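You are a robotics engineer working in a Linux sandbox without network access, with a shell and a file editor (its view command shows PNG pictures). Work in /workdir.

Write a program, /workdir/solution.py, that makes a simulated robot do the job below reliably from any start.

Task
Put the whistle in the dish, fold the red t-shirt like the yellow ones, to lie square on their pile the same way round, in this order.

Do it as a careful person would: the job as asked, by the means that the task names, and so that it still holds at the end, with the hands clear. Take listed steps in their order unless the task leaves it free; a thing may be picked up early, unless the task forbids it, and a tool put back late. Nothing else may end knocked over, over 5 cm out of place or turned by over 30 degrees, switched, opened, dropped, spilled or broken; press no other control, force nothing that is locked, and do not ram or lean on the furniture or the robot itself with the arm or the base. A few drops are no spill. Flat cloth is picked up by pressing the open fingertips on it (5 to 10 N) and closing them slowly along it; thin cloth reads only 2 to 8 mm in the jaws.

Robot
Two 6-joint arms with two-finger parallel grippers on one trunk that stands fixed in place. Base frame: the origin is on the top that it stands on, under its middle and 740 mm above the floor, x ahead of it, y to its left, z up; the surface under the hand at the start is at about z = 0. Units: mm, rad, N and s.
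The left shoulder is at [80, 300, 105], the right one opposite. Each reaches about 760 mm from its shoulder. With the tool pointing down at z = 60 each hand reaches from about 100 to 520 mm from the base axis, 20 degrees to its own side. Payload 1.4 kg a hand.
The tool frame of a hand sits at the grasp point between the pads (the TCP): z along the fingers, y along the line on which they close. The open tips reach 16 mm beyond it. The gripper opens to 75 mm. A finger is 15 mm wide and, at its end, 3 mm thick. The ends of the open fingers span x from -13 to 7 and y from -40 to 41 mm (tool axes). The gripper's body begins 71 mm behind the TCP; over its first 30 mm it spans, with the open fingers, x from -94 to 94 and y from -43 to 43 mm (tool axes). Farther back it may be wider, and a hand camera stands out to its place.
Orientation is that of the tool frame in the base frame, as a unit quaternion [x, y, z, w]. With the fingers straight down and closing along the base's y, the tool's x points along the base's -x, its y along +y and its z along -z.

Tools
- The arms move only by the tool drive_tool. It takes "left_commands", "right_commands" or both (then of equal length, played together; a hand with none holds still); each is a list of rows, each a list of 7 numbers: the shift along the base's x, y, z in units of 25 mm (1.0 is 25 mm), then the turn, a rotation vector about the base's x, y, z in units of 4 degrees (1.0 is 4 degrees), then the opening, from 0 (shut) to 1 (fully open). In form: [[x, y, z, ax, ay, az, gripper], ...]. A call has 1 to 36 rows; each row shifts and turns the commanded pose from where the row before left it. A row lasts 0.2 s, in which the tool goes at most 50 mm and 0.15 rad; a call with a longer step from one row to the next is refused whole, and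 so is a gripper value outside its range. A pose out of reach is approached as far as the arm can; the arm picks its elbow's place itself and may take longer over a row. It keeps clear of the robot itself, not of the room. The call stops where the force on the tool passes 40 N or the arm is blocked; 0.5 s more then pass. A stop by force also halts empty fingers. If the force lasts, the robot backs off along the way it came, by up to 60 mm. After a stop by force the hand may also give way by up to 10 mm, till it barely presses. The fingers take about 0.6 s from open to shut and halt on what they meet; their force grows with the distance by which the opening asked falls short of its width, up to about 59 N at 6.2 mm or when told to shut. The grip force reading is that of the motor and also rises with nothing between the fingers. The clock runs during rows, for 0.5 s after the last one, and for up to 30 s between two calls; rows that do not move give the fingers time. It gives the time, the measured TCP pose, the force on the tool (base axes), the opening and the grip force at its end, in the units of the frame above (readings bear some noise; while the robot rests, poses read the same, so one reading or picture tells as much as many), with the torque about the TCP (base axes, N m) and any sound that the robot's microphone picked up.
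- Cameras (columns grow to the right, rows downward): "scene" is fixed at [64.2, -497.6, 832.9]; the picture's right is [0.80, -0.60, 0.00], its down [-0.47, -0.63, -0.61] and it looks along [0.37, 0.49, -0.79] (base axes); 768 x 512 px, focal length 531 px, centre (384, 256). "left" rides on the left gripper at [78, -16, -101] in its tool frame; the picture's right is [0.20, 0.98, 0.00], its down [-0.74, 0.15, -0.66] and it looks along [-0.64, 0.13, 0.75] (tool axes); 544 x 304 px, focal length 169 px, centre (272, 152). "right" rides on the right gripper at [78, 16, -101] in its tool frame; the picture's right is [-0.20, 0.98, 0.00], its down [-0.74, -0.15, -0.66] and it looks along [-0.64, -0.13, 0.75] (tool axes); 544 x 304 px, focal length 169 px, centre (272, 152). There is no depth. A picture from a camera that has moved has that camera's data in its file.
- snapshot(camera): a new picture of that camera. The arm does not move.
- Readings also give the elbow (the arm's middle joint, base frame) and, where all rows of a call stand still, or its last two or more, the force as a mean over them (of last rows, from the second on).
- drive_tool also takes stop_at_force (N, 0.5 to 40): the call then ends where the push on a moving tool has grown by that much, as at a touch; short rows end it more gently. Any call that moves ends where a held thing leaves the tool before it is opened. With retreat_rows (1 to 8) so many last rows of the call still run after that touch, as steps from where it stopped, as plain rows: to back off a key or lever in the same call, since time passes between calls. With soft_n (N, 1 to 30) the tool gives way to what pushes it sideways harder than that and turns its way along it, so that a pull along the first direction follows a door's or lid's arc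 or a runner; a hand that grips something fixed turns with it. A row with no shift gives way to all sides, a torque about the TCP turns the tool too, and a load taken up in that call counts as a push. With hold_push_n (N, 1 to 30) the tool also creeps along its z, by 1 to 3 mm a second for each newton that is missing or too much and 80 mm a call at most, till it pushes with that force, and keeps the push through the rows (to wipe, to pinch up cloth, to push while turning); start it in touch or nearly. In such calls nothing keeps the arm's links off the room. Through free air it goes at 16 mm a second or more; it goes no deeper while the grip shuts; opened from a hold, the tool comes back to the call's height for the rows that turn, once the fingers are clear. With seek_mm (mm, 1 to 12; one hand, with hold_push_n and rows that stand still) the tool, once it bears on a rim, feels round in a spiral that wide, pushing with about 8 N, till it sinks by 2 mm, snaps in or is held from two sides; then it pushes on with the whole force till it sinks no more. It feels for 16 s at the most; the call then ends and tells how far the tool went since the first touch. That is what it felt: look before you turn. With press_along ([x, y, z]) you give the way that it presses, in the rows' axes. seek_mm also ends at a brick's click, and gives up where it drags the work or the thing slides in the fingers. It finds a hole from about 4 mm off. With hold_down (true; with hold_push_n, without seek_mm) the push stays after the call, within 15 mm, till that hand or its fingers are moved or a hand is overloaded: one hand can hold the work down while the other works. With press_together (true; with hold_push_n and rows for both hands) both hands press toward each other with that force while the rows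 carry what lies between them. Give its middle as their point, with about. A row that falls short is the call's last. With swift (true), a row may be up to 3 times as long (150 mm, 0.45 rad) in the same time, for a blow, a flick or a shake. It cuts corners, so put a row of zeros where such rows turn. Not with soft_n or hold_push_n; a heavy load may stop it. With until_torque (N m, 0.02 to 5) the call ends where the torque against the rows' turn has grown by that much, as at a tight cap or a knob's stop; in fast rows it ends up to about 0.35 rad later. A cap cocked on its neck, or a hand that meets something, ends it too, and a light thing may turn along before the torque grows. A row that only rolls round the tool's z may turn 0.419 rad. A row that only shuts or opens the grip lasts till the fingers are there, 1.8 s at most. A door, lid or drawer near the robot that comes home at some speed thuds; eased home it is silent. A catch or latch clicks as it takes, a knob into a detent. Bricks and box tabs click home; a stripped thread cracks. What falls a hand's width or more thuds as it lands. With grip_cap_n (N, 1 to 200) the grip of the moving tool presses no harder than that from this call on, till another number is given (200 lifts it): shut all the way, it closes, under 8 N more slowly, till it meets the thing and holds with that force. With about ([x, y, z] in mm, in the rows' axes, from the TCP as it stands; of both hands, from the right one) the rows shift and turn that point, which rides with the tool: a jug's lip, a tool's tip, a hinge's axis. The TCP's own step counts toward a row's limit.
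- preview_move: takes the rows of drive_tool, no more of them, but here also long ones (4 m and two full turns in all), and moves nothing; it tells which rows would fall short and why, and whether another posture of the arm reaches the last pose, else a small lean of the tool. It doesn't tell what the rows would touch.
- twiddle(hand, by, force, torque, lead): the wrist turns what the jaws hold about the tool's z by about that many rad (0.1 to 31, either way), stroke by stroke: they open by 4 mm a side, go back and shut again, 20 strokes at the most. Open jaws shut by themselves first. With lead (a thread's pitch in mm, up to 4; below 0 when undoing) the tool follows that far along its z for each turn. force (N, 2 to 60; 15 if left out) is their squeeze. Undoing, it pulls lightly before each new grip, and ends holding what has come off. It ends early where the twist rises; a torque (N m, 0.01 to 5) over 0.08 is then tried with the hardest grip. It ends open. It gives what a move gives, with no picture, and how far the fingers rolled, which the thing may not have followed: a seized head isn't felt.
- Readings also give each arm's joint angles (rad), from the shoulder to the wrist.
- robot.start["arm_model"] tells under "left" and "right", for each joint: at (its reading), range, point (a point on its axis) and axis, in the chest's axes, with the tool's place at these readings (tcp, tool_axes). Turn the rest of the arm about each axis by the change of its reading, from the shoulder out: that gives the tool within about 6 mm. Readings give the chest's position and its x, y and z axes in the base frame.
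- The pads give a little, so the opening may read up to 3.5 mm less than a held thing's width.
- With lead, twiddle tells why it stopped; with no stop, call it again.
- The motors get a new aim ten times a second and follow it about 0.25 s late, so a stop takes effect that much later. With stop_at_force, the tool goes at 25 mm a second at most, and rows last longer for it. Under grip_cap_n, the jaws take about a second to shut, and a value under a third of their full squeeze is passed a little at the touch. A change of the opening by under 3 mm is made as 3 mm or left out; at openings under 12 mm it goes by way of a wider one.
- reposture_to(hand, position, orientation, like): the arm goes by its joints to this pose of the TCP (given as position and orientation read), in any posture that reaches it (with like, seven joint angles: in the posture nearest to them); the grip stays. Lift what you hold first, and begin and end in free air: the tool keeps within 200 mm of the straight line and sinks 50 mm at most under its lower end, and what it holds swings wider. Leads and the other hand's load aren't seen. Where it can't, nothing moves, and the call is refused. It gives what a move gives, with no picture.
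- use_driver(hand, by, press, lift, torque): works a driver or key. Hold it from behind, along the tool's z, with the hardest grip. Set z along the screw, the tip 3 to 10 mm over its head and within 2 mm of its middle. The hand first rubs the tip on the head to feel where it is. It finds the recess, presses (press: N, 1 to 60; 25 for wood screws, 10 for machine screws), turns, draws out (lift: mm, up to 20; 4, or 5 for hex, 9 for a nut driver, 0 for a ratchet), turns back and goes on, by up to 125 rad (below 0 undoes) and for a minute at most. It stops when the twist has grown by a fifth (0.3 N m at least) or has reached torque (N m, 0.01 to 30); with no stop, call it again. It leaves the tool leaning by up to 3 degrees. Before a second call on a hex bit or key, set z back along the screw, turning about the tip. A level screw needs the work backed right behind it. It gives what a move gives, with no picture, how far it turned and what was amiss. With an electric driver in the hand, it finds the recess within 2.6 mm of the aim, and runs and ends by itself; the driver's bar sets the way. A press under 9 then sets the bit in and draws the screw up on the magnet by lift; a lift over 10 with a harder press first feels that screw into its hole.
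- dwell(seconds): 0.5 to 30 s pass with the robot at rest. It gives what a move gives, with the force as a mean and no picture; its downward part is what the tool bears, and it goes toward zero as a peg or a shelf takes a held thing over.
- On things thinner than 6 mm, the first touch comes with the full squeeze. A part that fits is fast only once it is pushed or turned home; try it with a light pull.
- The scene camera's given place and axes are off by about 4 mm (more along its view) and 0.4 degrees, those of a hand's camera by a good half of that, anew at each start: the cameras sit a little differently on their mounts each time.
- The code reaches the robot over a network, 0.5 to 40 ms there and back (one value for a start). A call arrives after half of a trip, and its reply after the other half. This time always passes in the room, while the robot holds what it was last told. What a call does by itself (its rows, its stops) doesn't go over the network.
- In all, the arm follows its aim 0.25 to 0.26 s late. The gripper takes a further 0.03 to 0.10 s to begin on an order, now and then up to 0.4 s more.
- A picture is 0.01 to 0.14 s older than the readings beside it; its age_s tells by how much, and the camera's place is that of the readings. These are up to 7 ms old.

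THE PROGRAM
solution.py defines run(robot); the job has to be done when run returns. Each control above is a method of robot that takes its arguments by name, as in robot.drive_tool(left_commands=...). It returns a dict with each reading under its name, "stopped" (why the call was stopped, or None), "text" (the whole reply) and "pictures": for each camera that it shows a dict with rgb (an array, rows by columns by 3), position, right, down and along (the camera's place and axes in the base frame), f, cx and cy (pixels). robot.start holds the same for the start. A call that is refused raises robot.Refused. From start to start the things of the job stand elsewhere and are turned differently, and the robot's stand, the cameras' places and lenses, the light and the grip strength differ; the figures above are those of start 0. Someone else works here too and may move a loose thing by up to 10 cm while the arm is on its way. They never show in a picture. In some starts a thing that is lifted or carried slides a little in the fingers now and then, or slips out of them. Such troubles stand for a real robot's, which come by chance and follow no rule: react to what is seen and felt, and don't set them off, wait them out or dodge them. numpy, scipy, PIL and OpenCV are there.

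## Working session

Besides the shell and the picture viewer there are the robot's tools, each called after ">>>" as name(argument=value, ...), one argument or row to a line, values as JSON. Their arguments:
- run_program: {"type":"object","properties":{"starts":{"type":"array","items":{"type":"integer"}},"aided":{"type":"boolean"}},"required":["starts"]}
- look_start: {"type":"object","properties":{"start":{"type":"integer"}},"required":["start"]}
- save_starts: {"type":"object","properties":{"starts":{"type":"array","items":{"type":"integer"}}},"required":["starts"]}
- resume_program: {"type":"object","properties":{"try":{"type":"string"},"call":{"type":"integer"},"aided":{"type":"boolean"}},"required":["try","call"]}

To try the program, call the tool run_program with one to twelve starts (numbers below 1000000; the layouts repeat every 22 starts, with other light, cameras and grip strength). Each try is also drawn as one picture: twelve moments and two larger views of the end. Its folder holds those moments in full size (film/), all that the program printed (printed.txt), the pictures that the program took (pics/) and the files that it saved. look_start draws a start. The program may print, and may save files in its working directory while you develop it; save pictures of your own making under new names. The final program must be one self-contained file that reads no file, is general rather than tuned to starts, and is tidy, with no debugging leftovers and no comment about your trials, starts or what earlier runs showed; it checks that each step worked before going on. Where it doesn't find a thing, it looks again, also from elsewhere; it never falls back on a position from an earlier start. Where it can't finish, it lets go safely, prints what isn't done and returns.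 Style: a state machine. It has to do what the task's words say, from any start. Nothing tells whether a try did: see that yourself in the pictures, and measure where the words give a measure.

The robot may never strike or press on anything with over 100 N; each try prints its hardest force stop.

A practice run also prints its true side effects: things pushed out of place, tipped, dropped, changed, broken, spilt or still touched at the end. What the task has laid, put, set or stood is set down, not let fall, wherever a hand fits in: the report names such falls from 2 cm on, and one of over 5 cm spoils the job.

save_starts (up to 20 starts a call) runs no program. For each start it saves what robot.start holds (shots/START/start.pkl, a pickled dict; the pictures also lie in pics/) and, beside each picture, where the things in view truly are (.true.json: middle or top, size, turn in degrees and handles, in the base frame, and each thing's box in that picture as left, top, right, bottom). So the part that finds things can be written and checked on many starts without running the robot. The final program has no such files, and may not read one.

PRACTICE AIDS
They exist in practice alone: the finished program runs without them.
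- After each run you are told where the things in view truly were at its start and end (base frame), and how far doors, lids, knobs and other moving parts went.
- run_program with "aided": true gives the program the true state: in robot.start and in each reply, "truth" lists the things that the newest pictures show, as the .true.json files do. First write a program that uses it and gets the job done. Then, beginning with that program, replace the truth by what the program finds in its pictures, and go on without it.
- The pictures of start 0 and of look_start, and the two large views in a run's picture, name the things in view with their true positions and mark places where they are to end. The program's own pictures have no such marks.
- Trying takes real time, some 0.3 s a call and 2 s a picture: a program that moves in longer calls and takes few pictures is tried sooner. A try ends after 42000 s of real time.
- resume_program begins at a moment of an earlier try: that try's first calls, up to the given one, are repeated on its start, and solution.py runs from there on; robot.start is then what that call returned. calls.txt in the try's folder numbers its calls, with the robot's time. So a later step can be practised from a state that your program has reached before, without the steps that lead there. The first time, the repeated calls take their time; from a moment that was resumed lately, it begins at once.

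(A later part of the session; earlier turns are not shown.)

View /workdir/dev/m0.png

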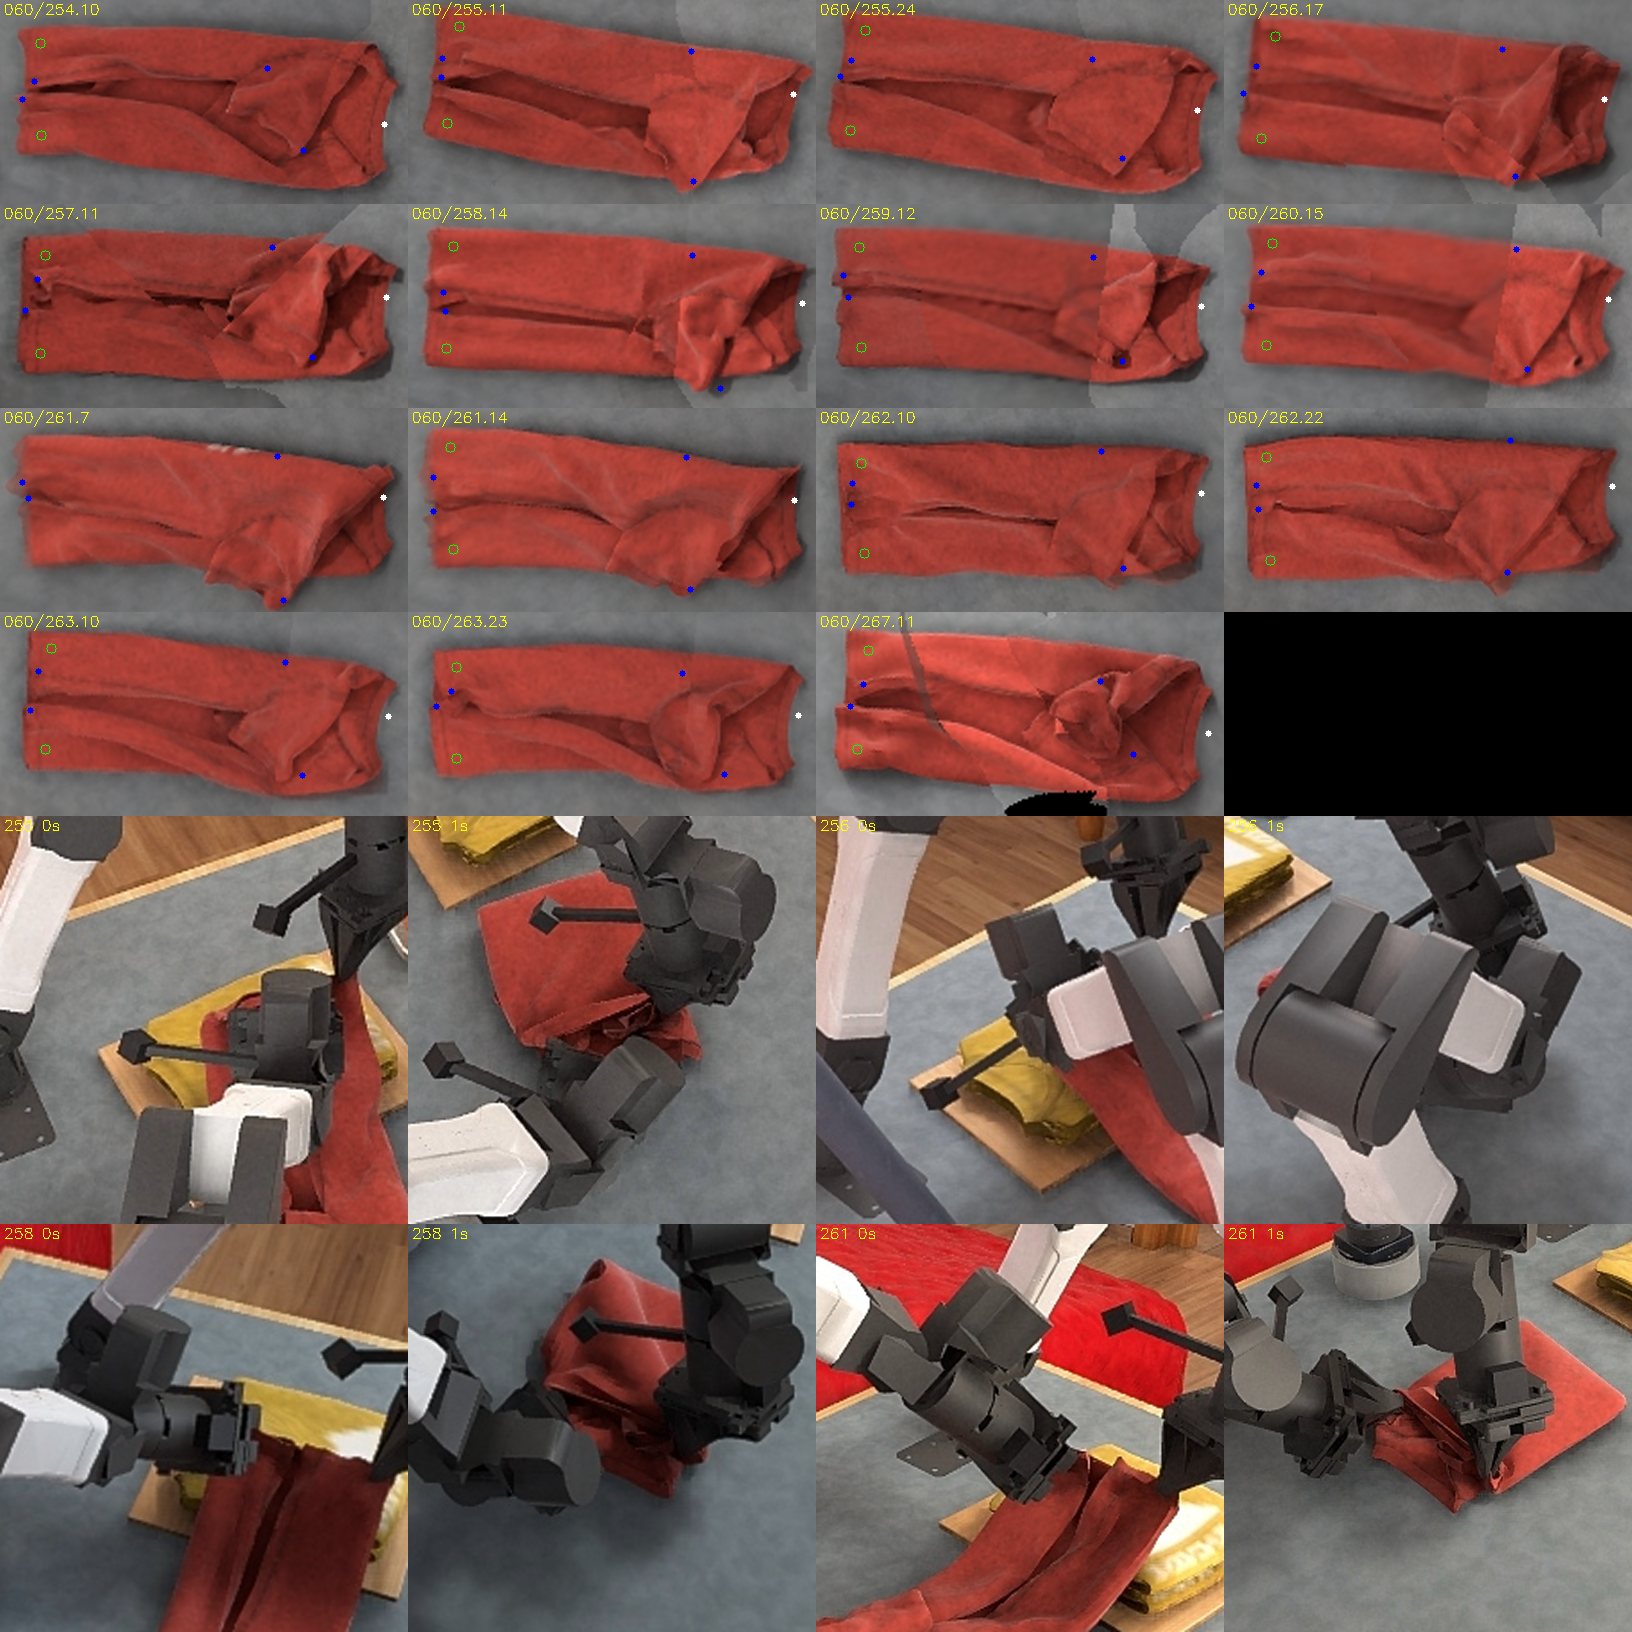

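```bash
cd /workdir; wc -l src/*.py; cat src/vision.py
```

```text
  141 src/base.py
  663 src/job.py
  175 src/motion.py
  231 src/plan.py
  220 src/shirt.py
   61 src/things.py
  227 src/vision.py
 1718 total


class Grid:
    """Square cells over a part of the table; the first index runs along x, the second along y."""

    def __init__(self, low, high, cell):
        self.low, self.cell = at_height(low, 0), cell
        steps = [np.arange(a, b, cell) for a, b in zip(low[:2], high[:2])]
        self.points = np.stack(np.meshgrid(*steps, [0.0], indexing="ij"), axis=-1)[:, :, 0]

    def sample(self, image, points, order=0):
        index = np.moveaxis((points - self.low)[..., :2], -1, 0) / self.cell
        return ndimage.map_coordinates(image.astype(np.float32), index, order=order, mode="nearest")

    def depth(self, mask):
        """Distance to the outline of the mask: above zero inside it, below zero outside."""
        inside, outside = (cv2.distanceTransform(np.uint8(m), cv2.DIST_L2, 5) for m in (mask, ~mask))
        return np.where(mask, inside - 0.5, 0.5 - outside) * self.cell

    def disc(self, radius):
        size = 2 * int(radius / self.cell + 0.5) + 1
        return cv2.getStructuringElement(cv2.MORPH_ELLIPSE, (size, size))

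    def opened(self, mask, radius):
        return cv2.morphologyEx(np.uint8(mask), cv2.MORPH_OPEN, self.disc(radius)) > 0

    def closed(self, mask, radius):
        return cv2.morphologyEx(np.uint8(mask), cv2.MORPH_CLOSE, self.disc(radius)) > 0

    def grown(self, mask, radius):
        return cv2.dilate(np.uint8(mask), self.disc(radius)) > 0

    def rectangle(self, mask):
        """The tightest rectangle round a mask, with the bearing of its long side."""
        centre, size, angle = cv2.minAreaRect(np.float32(self.points[mask][:, :2]))
        angle = np.radians(angle) + (np.pi / 2 if size[0] < size[1] else 0)
        return Block(at_height(centre, 0), wrap(angle, np.pi), (vec(max(size), min(size)) + self.cell) / 2, 0.0)

    def hull(self, mask):
        cells = np.int32(np.argwhere(mask)[:, ::-1])
        return cv2.fillConvexPoly(np.zeros(mask.shape, np.uint8), cv2.convexHull(cells), 1) > 0


TABLE = Grid((40, -800), (680, 500), 2.5)


def blobs(mask):
    """The connected parts of a mask, largest first."""
    labels, count = ndimage.label(mask)
    sizes = np.bincount(labels.ravel())[1:]
    return [labels == k + 1 for k in np.argsort(-sizes)[:min(count, 8)]]


def detail(image, mask):
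    """An image without its noise and its slow changes, within a mask."""
    fine, coarse = (cv2.GaussianBlur(np.float32(image * mask), (0, 0), spread)
                    / (cv2.GaussianBlur(np.float32(mask), (0, 0), spread) + 1e-6) for spread in (1.2, 7))
    return (fine - coarse) * mask


class Picture:
    """A camera picture, with the robot's own parts blanked out."""

    def __init__(self, data, balls, radii, gripper=None):
        self.rgb = np.float32(data["rgb"])
        self.position = np.array(data["position"], float)
        self.axes = np.array([data["right"], data["down"], data["along"]], float)
        self.focal, self.centre = data["f"], vec(data["cx"], data["cy"]) - 0.5
        self.neutral, self.trust, self.misreading = np.zeros(3), 1.0, np.zeros((2, 3))
        self.clear = np.full(self.rgb.shape[:2], 255, np.uint8)
        for pixel, depth, radius in zip(*self.project(balls), radii):
            if depth > radius + 20:
                stretch = np.hypot(1, norm(pixel - self.centre) / self.focal)
                cv2.circle(self.clear, np.int32(pixel).tolist(), int((radius + 8) * self.focal / depth * stretch), 0, -1)
        if gripper is not None:
            hull = cv2.convexHull(np.int32(self.project(gripper)[0]))
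            cv2.fillConvexPoly(self.clear, hull, 0)
            cv2.polylines(self.clear, [hull], True, 0, 9)

    def project(self, points):
        local = (points - self.position) @ self.axes.T
        return self.centre + self.focal * local[..., :2] / np.maximum(local[..., 2:], 1), local[..., 2]

    def flatten(self, grid, z):
        """Logarithms of the colours seen on the level z, against the table top's own, and how well
        each cell is seen (0: not at all)."""
        points = grid.points + z * UP
        pixels, depth = self.project(points)
        pixels = np.float32(np.clip(pixels, -9, 9999))
        colours = cv2.remap(self.rgb, pixels, None, cv2.INTER_LINEAR, borderMode=cv2.BORDER_REPLICATE)
        seen = (cv2.remap(self.clear, pixels, None, cv2.INTER_LINEAR) == 255) & (depth > 1)
        distance = norm(points - self.position)
        steepness = (self.position[2] - z) / distance
        quality = seen * (steepness > 0.35) * steepness ** 2 * self.focal / distance
        return np.log(colours + 8) - self.neutral, self.trust * quality

    def table_colour(self):
        """The commonest grey on the table, or None where too little of it shows."""
        colours, quality = self.flatten(TABLE, 0)
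        colours = colours[(quality > 0) & (np.abs(TABLE.points[..., 0] - 305) < 195)]
        colours = colours[np.abs(np.diff(colours)).max(axis=1) < 0.25]
        return np.median(colours, axis=0) if len(colours) > 500 else None


class View:
    """What pictures show on one level, sorted by colour; each cell comes from those that see it best."""

    def __init__(self, pictures, z, choosy=3):
        colours, quality = (np.array(a) for a in zip(*(picture.flatten(TABLE, z) for picture in pictures)))
        weights = (quality / (quality.max(axis=0) + 1e-9))[..., None] ** choosy
        colours = (colours * weights).sum(axis=0) / (weights.sum(axis=0) + 1e-9)
        self.level, self.seen = z, quality.max(axis=0) > 0
        self.light = colours.mean(axis=-1)
        red_green, green_blue = colours[..., 0] - colours[..., 1], colours[..., 1] - colours[..., 2]
        self.grey = self.seen & (np.abs(red_green) < 0.22) & (np.abs(green_blue) < 0.22)
        self.red = self.seen & (red_green - green_blue > 0.35) & (red_green > 0.45)
        self.yellow = self.seen & (green_blue - red_green > 0.25) & (green_blue > 0.45)
        self.warmth = self.seen * np.minimum(red_green + green_blue, 4 * np.minimum(red_green, green_blue + 0.05))
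        self.whiteness = self.seen * (self.light - np.abs(red_green) / 2 - np.abs(green_blue))
        self.bare = self.grey & (np.abs(self.light) < 0.4)

    def grain(self):
        """The fine pattern of the bare table top, and where that shows."""
        bare = ~TABLE.grown(~self.bare, 8)
        return np.clip(detail(self.light, bare), -0.05, 0.05), bare


class Eyes:
    """Takes pictures, and finds where a hand camera truly is from the pattern of the table top."""

    POLE = np.outer(np.arange(30, 900, 25), UP)
    POLE_RADII = np.where(POLE[:, 2] < 130, 45, 18)
    ARM_RADII = np.maximum(Kinematics.RADII, 38)

    def __init__(self, arms):
        self.arms = arms
        self.neutral = {}
        self.grain, self.weight = np.zeros((2,) + TABLE.points.shape[:2], np.float32)
        self.errors = {h: [] for h in HANDS}

    def picture(self, camera):
        data = self.arms.robot.snapshot(camera=camera)["pictures"][camera]
        balls = [self.arms.kin[h].balls(self.arms.joints(h))[:12 if h == camera else None] for h in HANDS]
        radii = [self.ARM_RADII[:len(b)] for b in balls]
        picture = Picture(data, np.vstack(balls + [self.POLE]), np.concatenate(radii + [self.POLE_RADII]),
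                          self.gripper_hull(camera) if camera in HANDS else None)
        if self.neutral.get(camera) is None:
            self.neutral[camera] = picture.table_colour()
        if self.neutral[camera] is not None:
            picture.neutral = self.neutral[camera]
        if camera in HANDS:
            tcp, axes = self.arms.pose(camera).position, picture.axes
            local = axes @ (tcp - picture.position)
            if self.register(picture):
                self.errors[camera].append((tcp, picture.position + local @ picture.axes - tcp,
                                            turn_between(axes.T, picture.axes.T)))
            else:
                picture.trust = 0.3
                picture.position = picture.position + self.error(camera, tcp)
            picture.misreading = self.misreading(camera, tcp)
        return picture

    def misreading(self, hand, point):
        """The shift and the turn by which a hand near this point truly differs from how it is read."""
        if not self.errors[hand]:
            return np.zeros((2, 3))
        known = np.array(self.errors[hand])
        return np.average(known[:, 1:], axis=0, weights=1 / (norm(known[:, 0] - point) ** 2 + 30 ** 2) ** 2)

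    def error(self, hand, point):
        return self.misreading(hand, point)[0] * vec(1, 1, 0)

    def gripper_hull(self, hand):
        pose, half = self.arms.pose(hand), self.arms.width(hand) / 2
        outline = ((5, half + 3, 12), (-14, half + 3, 16), (-2, half + 22, -62), (-80, half + 30, -55),
                   (-10, 62, -75), (-10, 55, -105), (-80, 55, -130))
        return pose.position + np.array([(x, side * y, z) for side in (-1, 1) for x, y, z in outline]) @ pose.axes.T

    def learn(self, picture):
        """Add the table's pattern from a picture of known pose, where none is known yet."""
        pattern, bare = View([picture], 0).grain()
        new = bare & (self.weight == 0) & (picture.trust == 1)
        self.grain[new], self.weight[new] = pattern[new], 1

    def matches(self, picture, reach):
        """Points of the table as the picture places them, and where their pattern truly lies."""
        pattern, bare = View([picture], 0).grain()
        padded, side, pairs = np.pad(self.grain, reach), 12, []
        for i in range(side, len(bare) - side, 7):
            for j in range(side, len(bare[0]) - side, 7):
                patch = np.s_[i - side:i + side, j - side:j + side]
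                if bare[patch].mean() > 0.7 and self.weight[patch].mean() > 0.6:
                    window = padded[i - side:i + side + 2 * reach, j - side:j + side + 2 * reach]
                    _, score, _, at = cv2.minMaxLoc(cv2.matchTemplate(window, pattern[patch], cv2.TM_CCOEFF_NORMED))
                    if score > 0.45:
                        pairs.append(TABLE.points[i, j] + np.outer((0, TABLE.cell), vec(at[1] - reach, at[0] - reach, 0)))
        return np.swapaxes(np.reshape(pairs, (-1, 2, 3)), 0, 1)

    def register(self, picture):
        """Correct the picture's pose; tells whether that worked."""
        position, axes, change = picture.position, picture.axes, np.zeros(6)

        def pose(change):
            return position + 9 * change[:3], axes @ turn(0.06 * change[3:]).T

        def misses(change):
            place, turned = pose(change)
            world = rays @ turned
            return (place - world * place[2] / world[:, 2:] - true)[:, :2]

        def residuals(change, spread):
            miss = misses(change)
            return np.append(miss / np.hypot(spread, norm(miss))[:, None], change / 2)

        for reach, spreads in ((24, (25, 10, 5)), (8, (5, 3)), (4, (3,))):
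            seen, true = self.matches(picture, reach)
            if len(seen) < 12:
                break
            rays = (seen - picture.position) @ picture.axes.T
            for spread in spreads:
                change = optimize.least_squares(residuals, change, args=(spread,), max_nfev=30).x
            picture.position, picture.axes = pose(change)
        else:
            if (norm(misses(change)) < 3).sum() > max(10, 0.6 * len(seen)) and np.abs(change).max() < 4:
                return True
        picture.position, picture.axes = position, axes
        return False
```

```bash
cd /workdir; cat dev/gauge.py; sed -n 1,340p src/job.py
```

```text
exec(open('/workdir/dev/lib.py').read())
import re,time; exec(open('/workdir/dev/draw.py').read()); ims=[]
for d in [d for r in sys.argv[1].split(',') for d in sorted(glob.glob(f'/workdir/runs/{r}_start*'))]:
    T=open(d+'/log.txt').read(); parts=T.split('STATE stack'); F=[f for f in sorted(glob.glob(d+'/pics/*.png')) if '/000_' not in f]
    for i,part in enumerate(parts[1:]):
        if 'ON PILE' not in part.split('STATE inspect')[0]: continue
        pre=part.split('\nstack ')[0]; h='right'
        bx=[float(v) for v in re.findall(r'squared <(.*?),(.*?) (.*?)d (.*?)x(.*?)>',parts[i])[-1]]
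        yaw=np.radians(bx[2]); side=heading(yaw-np.pi/2); along=heading(yaw)
        k=int(re.findall(r'snap (\d+) '+h,pre.split('rehearse')[-1])[0]); c=load_pic(F[k-1]); st=json.load(open(f'{d}/state_{k:03d}.json'))
        class R: start={**st,'arm_model':ARM_MODEL}; snapshot=staticmethod(lambda camera:{'pictures':{camera:c}})
        arms=Arms(R); eyes=Eyes(arms); eyes.neutral=pickle.load(open(sorted(glob.glob(d+'/peek_*'))[0],'rb'))['neutral']; p=eyes.picture(h)
        rows=[l for l in pre.split('\n') if re.match(r'\[\d+\] w',l)][-2:]
        P=[(vec(*eval(p_)),float(w)) for l in rows for p_,w in re.findall(r'\| r (\[.*?\]) F\[.*?\] w([\d.]+)',l)]; A=arms.pose(h).axes
        inner=P[0][0]+16*A[:,2]-P[0][1]/2*A[:,1]; t=time.time()
        V=View([p],6); C=Cloth(V,500); q=C.inside_corner(along,-side,35,40); pts=np.array(eval(re.findall(r'route (\[\[.*?\]\])',part)[0]))
        print(d[-12:],'area %.0f'%C.area,'vs inner: deeper %3.0f ahead %3.0f'%(-(q-inner)@along,(q-inner)@side),'| vs spot %3.0f %3.0f'%(-(q-pts[1])@along,(q-pts[1])@side),'w',P[1][1],'%.2f s'%(time.time()-t))
        im=paint([p]); a,b=px(inner); cv2.circle(im,px(q).tolist(),1,(0,255,0),-1); cv2.circle(im,px(inner).tolist(),1,(255,255,0),-1); im=cv2.resize(np.pad(im,((40,40),(40,40),(0,0)))[b:b+80,a:a+80],None,fx=3,fy=3); cv2.putText(im,d[-3:],(3,14),0,.5,(0,255,255),1); ims.append(im)
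montage(ims,6,'/workdir/dev/m0.png')


MOST_SECONDS, MOST_STATES, MOST_FAILURES = 39000, 400, 10
FIRST_DEMAND = 0.82  # the flaw that passes at the first attempt; each further one may be a little worse, up to 1
FOLD_U = 84.0  # from the shirt's middle to a side fold
MISSES = Grid((-40, -40), (41, 41), 2.5).points.reshape(-1, 3)

# A way to hang the shirt from two spots and lay it out again. length: between the hands, at most;
# drop: how far it hangs down; flap: what the left hand turns over at the end.
Lay = namedtuple("Lay", "name spots length drop flap", defaults=(0,))


def pair(left, right):
    return {"left": left, "right": right}


def mirrored(point, origin, normal):
    return point - 2 * normal * ((point - origin) @ normal)


class Job:
    """The state machine. Each state is a method that returns the name of the next one."""

    def __init__(self, robot):
        self.robot = robot
        self.arms = Arms(robot)
        self.plan = self.arms.plan
        self.eyes = Eyes(self.arms)
        self.pile = self.dish = self.whistle = self.held = self.cloth = self.fit = self.choice = None
        self.front = 0.0
        self.history = []
        self.began, self.states, self.failures = time.time(), 0, 0
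        self.whistle_done = self.shirt_done = False

    def run(self):
        state = "survey"
        while state != "done" and self.spent() < 1 and self.failures <= MOST_FAILURES:
            self.states += 1
            log("STATE", state)
            try:
                state = getattr(self, state)()
            except (Stuck, self.robot.Refused) as trouble:
                log("TROUBLE", trouble, where())
                self.failures += 1
                state = self.recover()
        self.let_go()
        with contextlib.suppress(Stuck, self.robot.Refused):
            self.arms.travel({h: self.arms.parked(h) for h in HANDS})
        if not self.whistle_done:
            print("Not done: the whistle is not in the dish.")
        if not self.shirt_done:
            print("Not done: the red t-shirt does not lie neatly folded on the pile.")

    def spent(self):
        """The share of its time and steps that the job has used."""
        return max((time.time() - self.began) / MOST_SECONDS, self.states / MOST_STATES)

    def recover(self):
        if self.held and self.arms.width("left") > 10 and self.failures < 6:
            return "place_whistle"
        self.let_go()
        return "inspect" if self.whistle_done else "find_whistle" if self.pile else "survey"

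    # ---- Looking

    def look(self, lookout=0):
        self.arms.travel({h: self.arms.parked(h, lookout)._replace(grip=0.0 if h == "left" and self.held else 0.3) for h in HANDS})
        pictures = []
        for camera in ("scene",) + HANDS:
            pictures.append(self.eyes.picture(camera))
            self.eyes.learn(pictures[-1])
        return pictures

    def look_at_pile(self):
        """Pictures from straight over two opposite corners of the pile, where its height does not shift its edges."""
        arms, pictures = self.arms, []
        for lookout, corner in zip((1, 2), self.pile.corners()[::2]):
            axes = arms.parked("left", lookout).axes
            goal = pair(Pose(at_height(corner, 460) - axes @ LEFT_CAMERA, axes, 0.3), arms.parked("right"))
            arms.travel(*self.plan.track(goal, [goal]))
            pictures.append(self.eyes.picture("left"))
        return pictures

    def table(self):
        return TABLE.points[..., 0] < self.front - 12

    def free_table(self):
        """The table beside the pile, as far as the left hand reaches."""
        return self.table() & ~self.pile.holds(TABLE.points, 16) & (norm(TABLE.points - self.plan.kin["left"].base) < 700)

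    def around(self, thing):
        return self.free_table() & (norm(TABLE.points - thing.centre) < 190)

    def search(self, find, area, pictures):
        """Find a thing, with more pictures from other places where need be."""
        thing = find(pictures, area) or find(pictures[1:], area)
        for lookout in (3, 2, 0):
            if thing is None:
                more = self.look(lookout)
                pictures = pictures + more
                thing = find(pictures, area) or find(more, area) or find(more[1:], area)
        if thing is None:
            raise Stuck("a thing is not in sight")
        return thing

    def keep_off(self):
        self.plan.blocks = [self.pile._replace(half=self.pile.half + 12, top=PILE_TOP + 5), self.dish]

    def left_limit(self):
        """How far to the left the shirt may be spread."""
        return min(self.pile.corners()[:, 1].min() - 45, self.dish.corners()[:, 1].min() - 25, 60)

    def fold_limit(self):
        """How far to the left an edge may lie for both hands to take it, one behind the other."""
        rear, front = self.pile.corners()[2:, 1]
        return min(rear - 52, front - 82)

    def survey(self):
        self.eyes.learn(self.eyes.picture("scene"))
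        pictures = self.look(0) + self.look(1)
        self.front = front_edge(pictures)
        self.pile = self.search(find_pile, self.table(), pictures)
        log("pile", self.pile, "front", self.front, variant(self))
        return "find_whistle"

    # ---- Moving

    def reading(self, hand, point):
        """What the hand's position reads when it truly is at this point."""
        return point - self.eyes.error(hand, point)

    def stop(self, points, azimuths, leans=None, room=0):
        """Poses with the shut fingertips at these points."""
        tips = {h: self.plan.within_reach(h, self.reading(h, p), room) for h, p in points.items()}
        return {h: Pose.from_tip(p, self.plan.easy(h, p, azimuths[h], (leans or {}).get(h, 0)), 0.0) for h, p in tips.items()}

    def hover_and_look(self, poses, height):
        """A picture from each hand over its pose. One that sees too little of the table takes its bearings from higher up."""
        self.arms.hover(poses, height)
        pictures = {h: self.eyes.picture(h) for h in poses}
        if lost := [h for h, picture in pictures.items() if picture.trust < 1]:
            for higher in (70, 0):
                self.arms.hover(poses, height + higher, 0)
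                pictures.update({h: self.eyes.picture(h) for h in lost})
                log("  higher", higher, lost, [p.trust for p in pictures.values()])
        return pictures

    def rehearse(self, poses):
        """Hover over poses that the hands are to reach later, to see how far off their readings are there."""
        self.hover_and_look({h: p._replace(grip=0.3) for h, p in poses.items()}, 45)
        log("  rehearse", [self.eyes.error(h, p.position) for h, p in poses.items()])

    def lower(self, hands):
        """Bring what these hands hold down to the table, clear of the pile and the dish."""
        start = {h: self.arms.aim[h] for h in hands}
        points = {h: at_height(self.whistle.centre, 6) if self.held else at_height(p.tip, 25) for h, p in start.items()}
        if not self.held:
            shift = Y * max(max(p[1] for p in points.values()) - self.left_limit() + 60, 0)
            points = {h: p - shift for h, p in points.items()}
        azimuths = {h: self.arms.joints(h)[0] - self.arms.joints(h)[5] for h in hands}
        above = {h: at_height(p, max(start[h].tip[2] * 0.8, 100)) for h, p in points.items()}
        self.arms.move(*self.plan.track(start, [self.stop(above, azimuths), self.stop(points, azimuths)]), by_joints=True)

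    def height(self, hand):
        """How far the fingertips are over the table or the pile."""
        tip = self.arms.aim[hand].tip
        return tip[2] - (PILE_TOP if self.pile and self.pile.holds(tip, 20) else 0)

    def let_go(self):
        """Lower what the hands may hold, open them and lift them clear."""
        arms = self.arms
        for hands in (HANDS, ["right"], ["left"]):
            arms.settle(hands)
            holding = [h for h in hands if arms.grip[h] == 0 and arms.width(h) > 1 and self.height(h) > 75]
            with contextlib.suppress(Stuck, self.robot.Refused):
                if holding:
                    self.lower(holding)
            busy = [h for h in hands if arms.grip[h] == 0 or self.height(h) < 65]
            with contextlib.suppress(Stuck, self.robot.Refused):
                if busy:
                    arms.release(busy, 0.45)
        with contextlib.suppress(Stuck, self.robot.Refused):
            arms.part()
        self.held = None

    # ---- The whistle

    def astride(self, point, thing):
        return self.plan.astride("left", point, thing.yaw, self.arms.pose("left").axes, self.held and self.held.axes)

    def close_look(self, find, thing, grip, distance):
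        """Hover by a thing with the left hand until its camera shows the thing where it was expected."""
        for _ in range(4):
            point = self.reading("left", thing.centre) + 24 * UP
            axes = self.astride(point, thing)
            self.arms.hover({"left": Pose(point - axes @ vec(18, 0, distance), axes, grip)}, 0, 50)
            area, pictures = self.around(thing), [self.eyes.picture("left")]
            found = find(pictures, area) or find(pictures + [self.eyes.picture("scene")], area)
            log("close", thing, found)
            if found and norm(found.centre - thing.centre) < 25 and abs(wrap(found.yaw - thing.yaw, np.pi)) < 0.35:
                return found
            before, thing = thing, found or self.search(find, self.free_table(), self.look(1))
            if not found and norm(thing.centre - before.centre) < 12:
                return thing
        raise Stuck("a thing does not stay put")

    def touch_down(self, thing, z, grip):
        """Lower the left hand over a thing to this height, and on until it touches."""
        arms = self.arms
        point = thing.centre - self.eyes.error("left", arms.pose("left").position) + z * UP
        pose = Pose(point, self.astride(point, thing), grip)
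        arms.hover({"left": pose}, 42, 50)
        arms.move({"left": pose._replace(position=point + 24 * UP)}, pace=(10, 0.14))
        arms.arrive({"left": arms.aim["left"]})
        arms.move({"left": arms.aim["left"]._replace(position=arms.aim["left"].position - 19 * UP)}, pace=(10, 0.14))
        arms.play([{"left": arms.aim["left"]}] * 7, hold_push_n=3, press_along=[0, 0, -1])
        arms.settle(["left"], 6.0)

    def find_whistle(self):
        pictures = self.look(1)
        self.dish = self.search(find_dish, self.free_table(), pictures)
        self.whistle = self.search(find_whistle, self.free_table(), pictures)
        self.keep_off()
        log("whistle", self.whistle, "dish", self.dish)
        self.whistle_done = self.dish.holds(self.whistle.centre, -14)
        if not self.whistle_done:
            return "pick_whistle"
        self.failures = 0
        return "done" if self.shirt_done else "inspect"

    def pick_whistle(self):
        arms = self.arms
        self.whistle = self.close_look(find_whistle, self.whistle, 0.78, 95)
        self.touch_down(self.whistle, 16, 0.78)
        arms.move(arms.shifted(["left"], 3 * UP))
        arms.play([{"left": arms.aim["left"]._replace(grip=0.0)}], grip_cap_n=20)
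        if not 10 < arms.width("left") < 30:
            arms.release(["left"], 0.65)
            raise Stuck("the whistle is not in the jaws")
        self.held = arms.pose("left")
        arms.move(arms.shifted(["left"], 35 * UP), pace=(20, 0.14))
        return "place_whistle"

    def place_whistle(self):
        self.dish = self.close_look(find_dish, self.dish, 0.0, 150)
        self.arms.check_hold(["left"])
        self.touch_down(self.dish, self.held.position[2] + 4, 0.0)
        self.held = None
        self.arms.release(["left"], 0.42)
        return "find_whistle"

    # ---- Spreading the shirt

    def inspect(self):
        """Look at the shirt and choose the next step."""
        last = self.history[-1] if self.history and self.failures < 3 else None
        pictures = self.look(0)
        self.cloth = Cloth(View(pictures, 6))
        for lookout in (1, 2):
            if self.cloth.hidden > (0.02 if last in ("first side", "second side", "half") else 0.08):
                pictures += self.look(lookout)
                self.cloth = Cloth(View(pictures, 6))
        stacked = self.pile.holds(self.cloth.centre, 40)
        if stacked:
            self.cloth = Cloth(View(pictures, PILE_TOP + 15))
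        else:
            self.pile = find_pile(pictures, self.table()) or self.pile
        self.dish = find_dish(pictures, self.around(self.dish)) or self.dish
        self.keep_off()
        self.fit = max((Fit(self.cloth, shape) for shape in SHAPES), key=lambda fit: fit.score)
        dump(self, pictures)
        if last == "half" and stacked:
            self.did("stack")
            return "check_pile"
        if last in ("second side", "half") and self.squared(214, 22, 205):
            return "stack"
        if last in ("first side", "second side") and self.squared(425, 30, 203):
            return "fold_in_half"
        if last == "first side" and self.half_folded():
            return "fold_second_side"
        for self.choice in self.lays(last):
            if self.can_lay(self.choice):
                return "lay"
        return "drag_out"

    def did(self, name):
        self.history.append(name)
        self.failures = 0
        return "inspect"

    def spot(self, edge, inward=None, depth=27, **how):
        inward = self.cloth.inward(edge) if inward is None else inward
        return Spot.edge(edge + (depth + 4 * (self.failures % 3)) * inward, bearing(inward), **how)

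    def corner(self, place, outward):
        """The spot for the cloth's corner near a place of the fitted shape."""
        return self.spot(self.cloth.extreme(self.fit.rotation @ unit((*outward, 0)), self.fit.place(vec(*place, 0))))

    def edge(self, place):
        return self.spot(self.cloth.nearest_edge(self.fit.place(vec(*place, 0))))

    def hem_corner(self):
        """The spot for the far hem corner, taken from the side."""
        return self.spot(self.cloth.nearest_edge(self.fit.place(vec(150, -24, 0))), -self.fit.rotation[:, 0], 24,
                         play=0.3, tilt=0.08)

    def lays(self, last):
        """Ways to go on from how the shirt lies, the best first."""
        fit, cloth = self.fit, self.cloth
        shape = fit.shape if fit.score > (0.25 if last == "sleeves" else 0.42) and last else None
        twice = self.history[-2:] == [last] * 2
        if shape is SIDEWAYS and cloth.face_up and fit.score > 0.8 - 0.03 * self.history[-10:].count("diagonal"):
            hem, shoulder = self.hem_corner(), Spot.pinch(fit.place(vec(FOLD_U, -378, 0)), bearing(fit.rotation[:, 0]), 0.3)
            yield Lay("first side", pair(hem, shoulder), (hem.point - shoulder.point) @ fit.rotation[:, 1] + 2, 340, 132)
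        if shape is SIDEWAYS and ("diagonal" in self.history[-2:] if cloth.face_up else fit.score > 0.77 or not twice):
            for place in ((82, -412), (110, -397)):
                yield Lay("side", pair(self.corner((150, 0), (1, 1)), self.edge(place)), 385, 350)
        if shape is SIDEWAYS:
            yield Lay("diagonal", pair(self.corner((-125, 0), (-1, 1)), self.corner((248, -310), (1, -0.2))), 480, 295)
        if shape is HEM_LEFT:
            for place in ((268, -295), (255, -325), (240, -355)):
                yield Lay("side", pair(self.corner((0, 0), (-0.3, 1)), self.edge(place)), 390, 345)
        if shape is BY_SLEEVES:
            yield Lay("diagonal", pair(self.corner((335, 150), (1, 1)), self.corner((0, -238), (-0.2, -1))), 480, 295)
        if last == "ends" or (shape is HEM_RIGHT and last != "sleeves"):
            tips = cloth.extreme(unit((-0.4, 1, 0))), cloth.extreme(unit((1, -0.3 if shape is HEM_RIGHT else 0.25, 0)))
            if norm(tips[0] - tips[1]) > 300:
                yield Lay("sleeves", pair(*map(self.spot, tips)), 480, 355)
        if last == "drag":
            tips = cloth.ends()
            if norm(tips[0] - tips[1]) > (410 if twice else 450):
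                yield Lay("ends", pair(*map(self.spot, tips)), 480, 330)

    def lay_tops(self, lay, length, x):
        """Where the hands hold the shirt so that it hangs free and straight."""
        y = min(self.left_limit() - 30, self.fold_limit() - 16 if lay.flap else np.inf)
        return pair(vec(x, y, lay.drop + 52 + 0.44 * lay.flap), vec(x, y - length, lay.drop + 52))

    def lay_line(self, lay, length):
        """Where the hands begin to draw the hanging shirt in, and where they come down.
```

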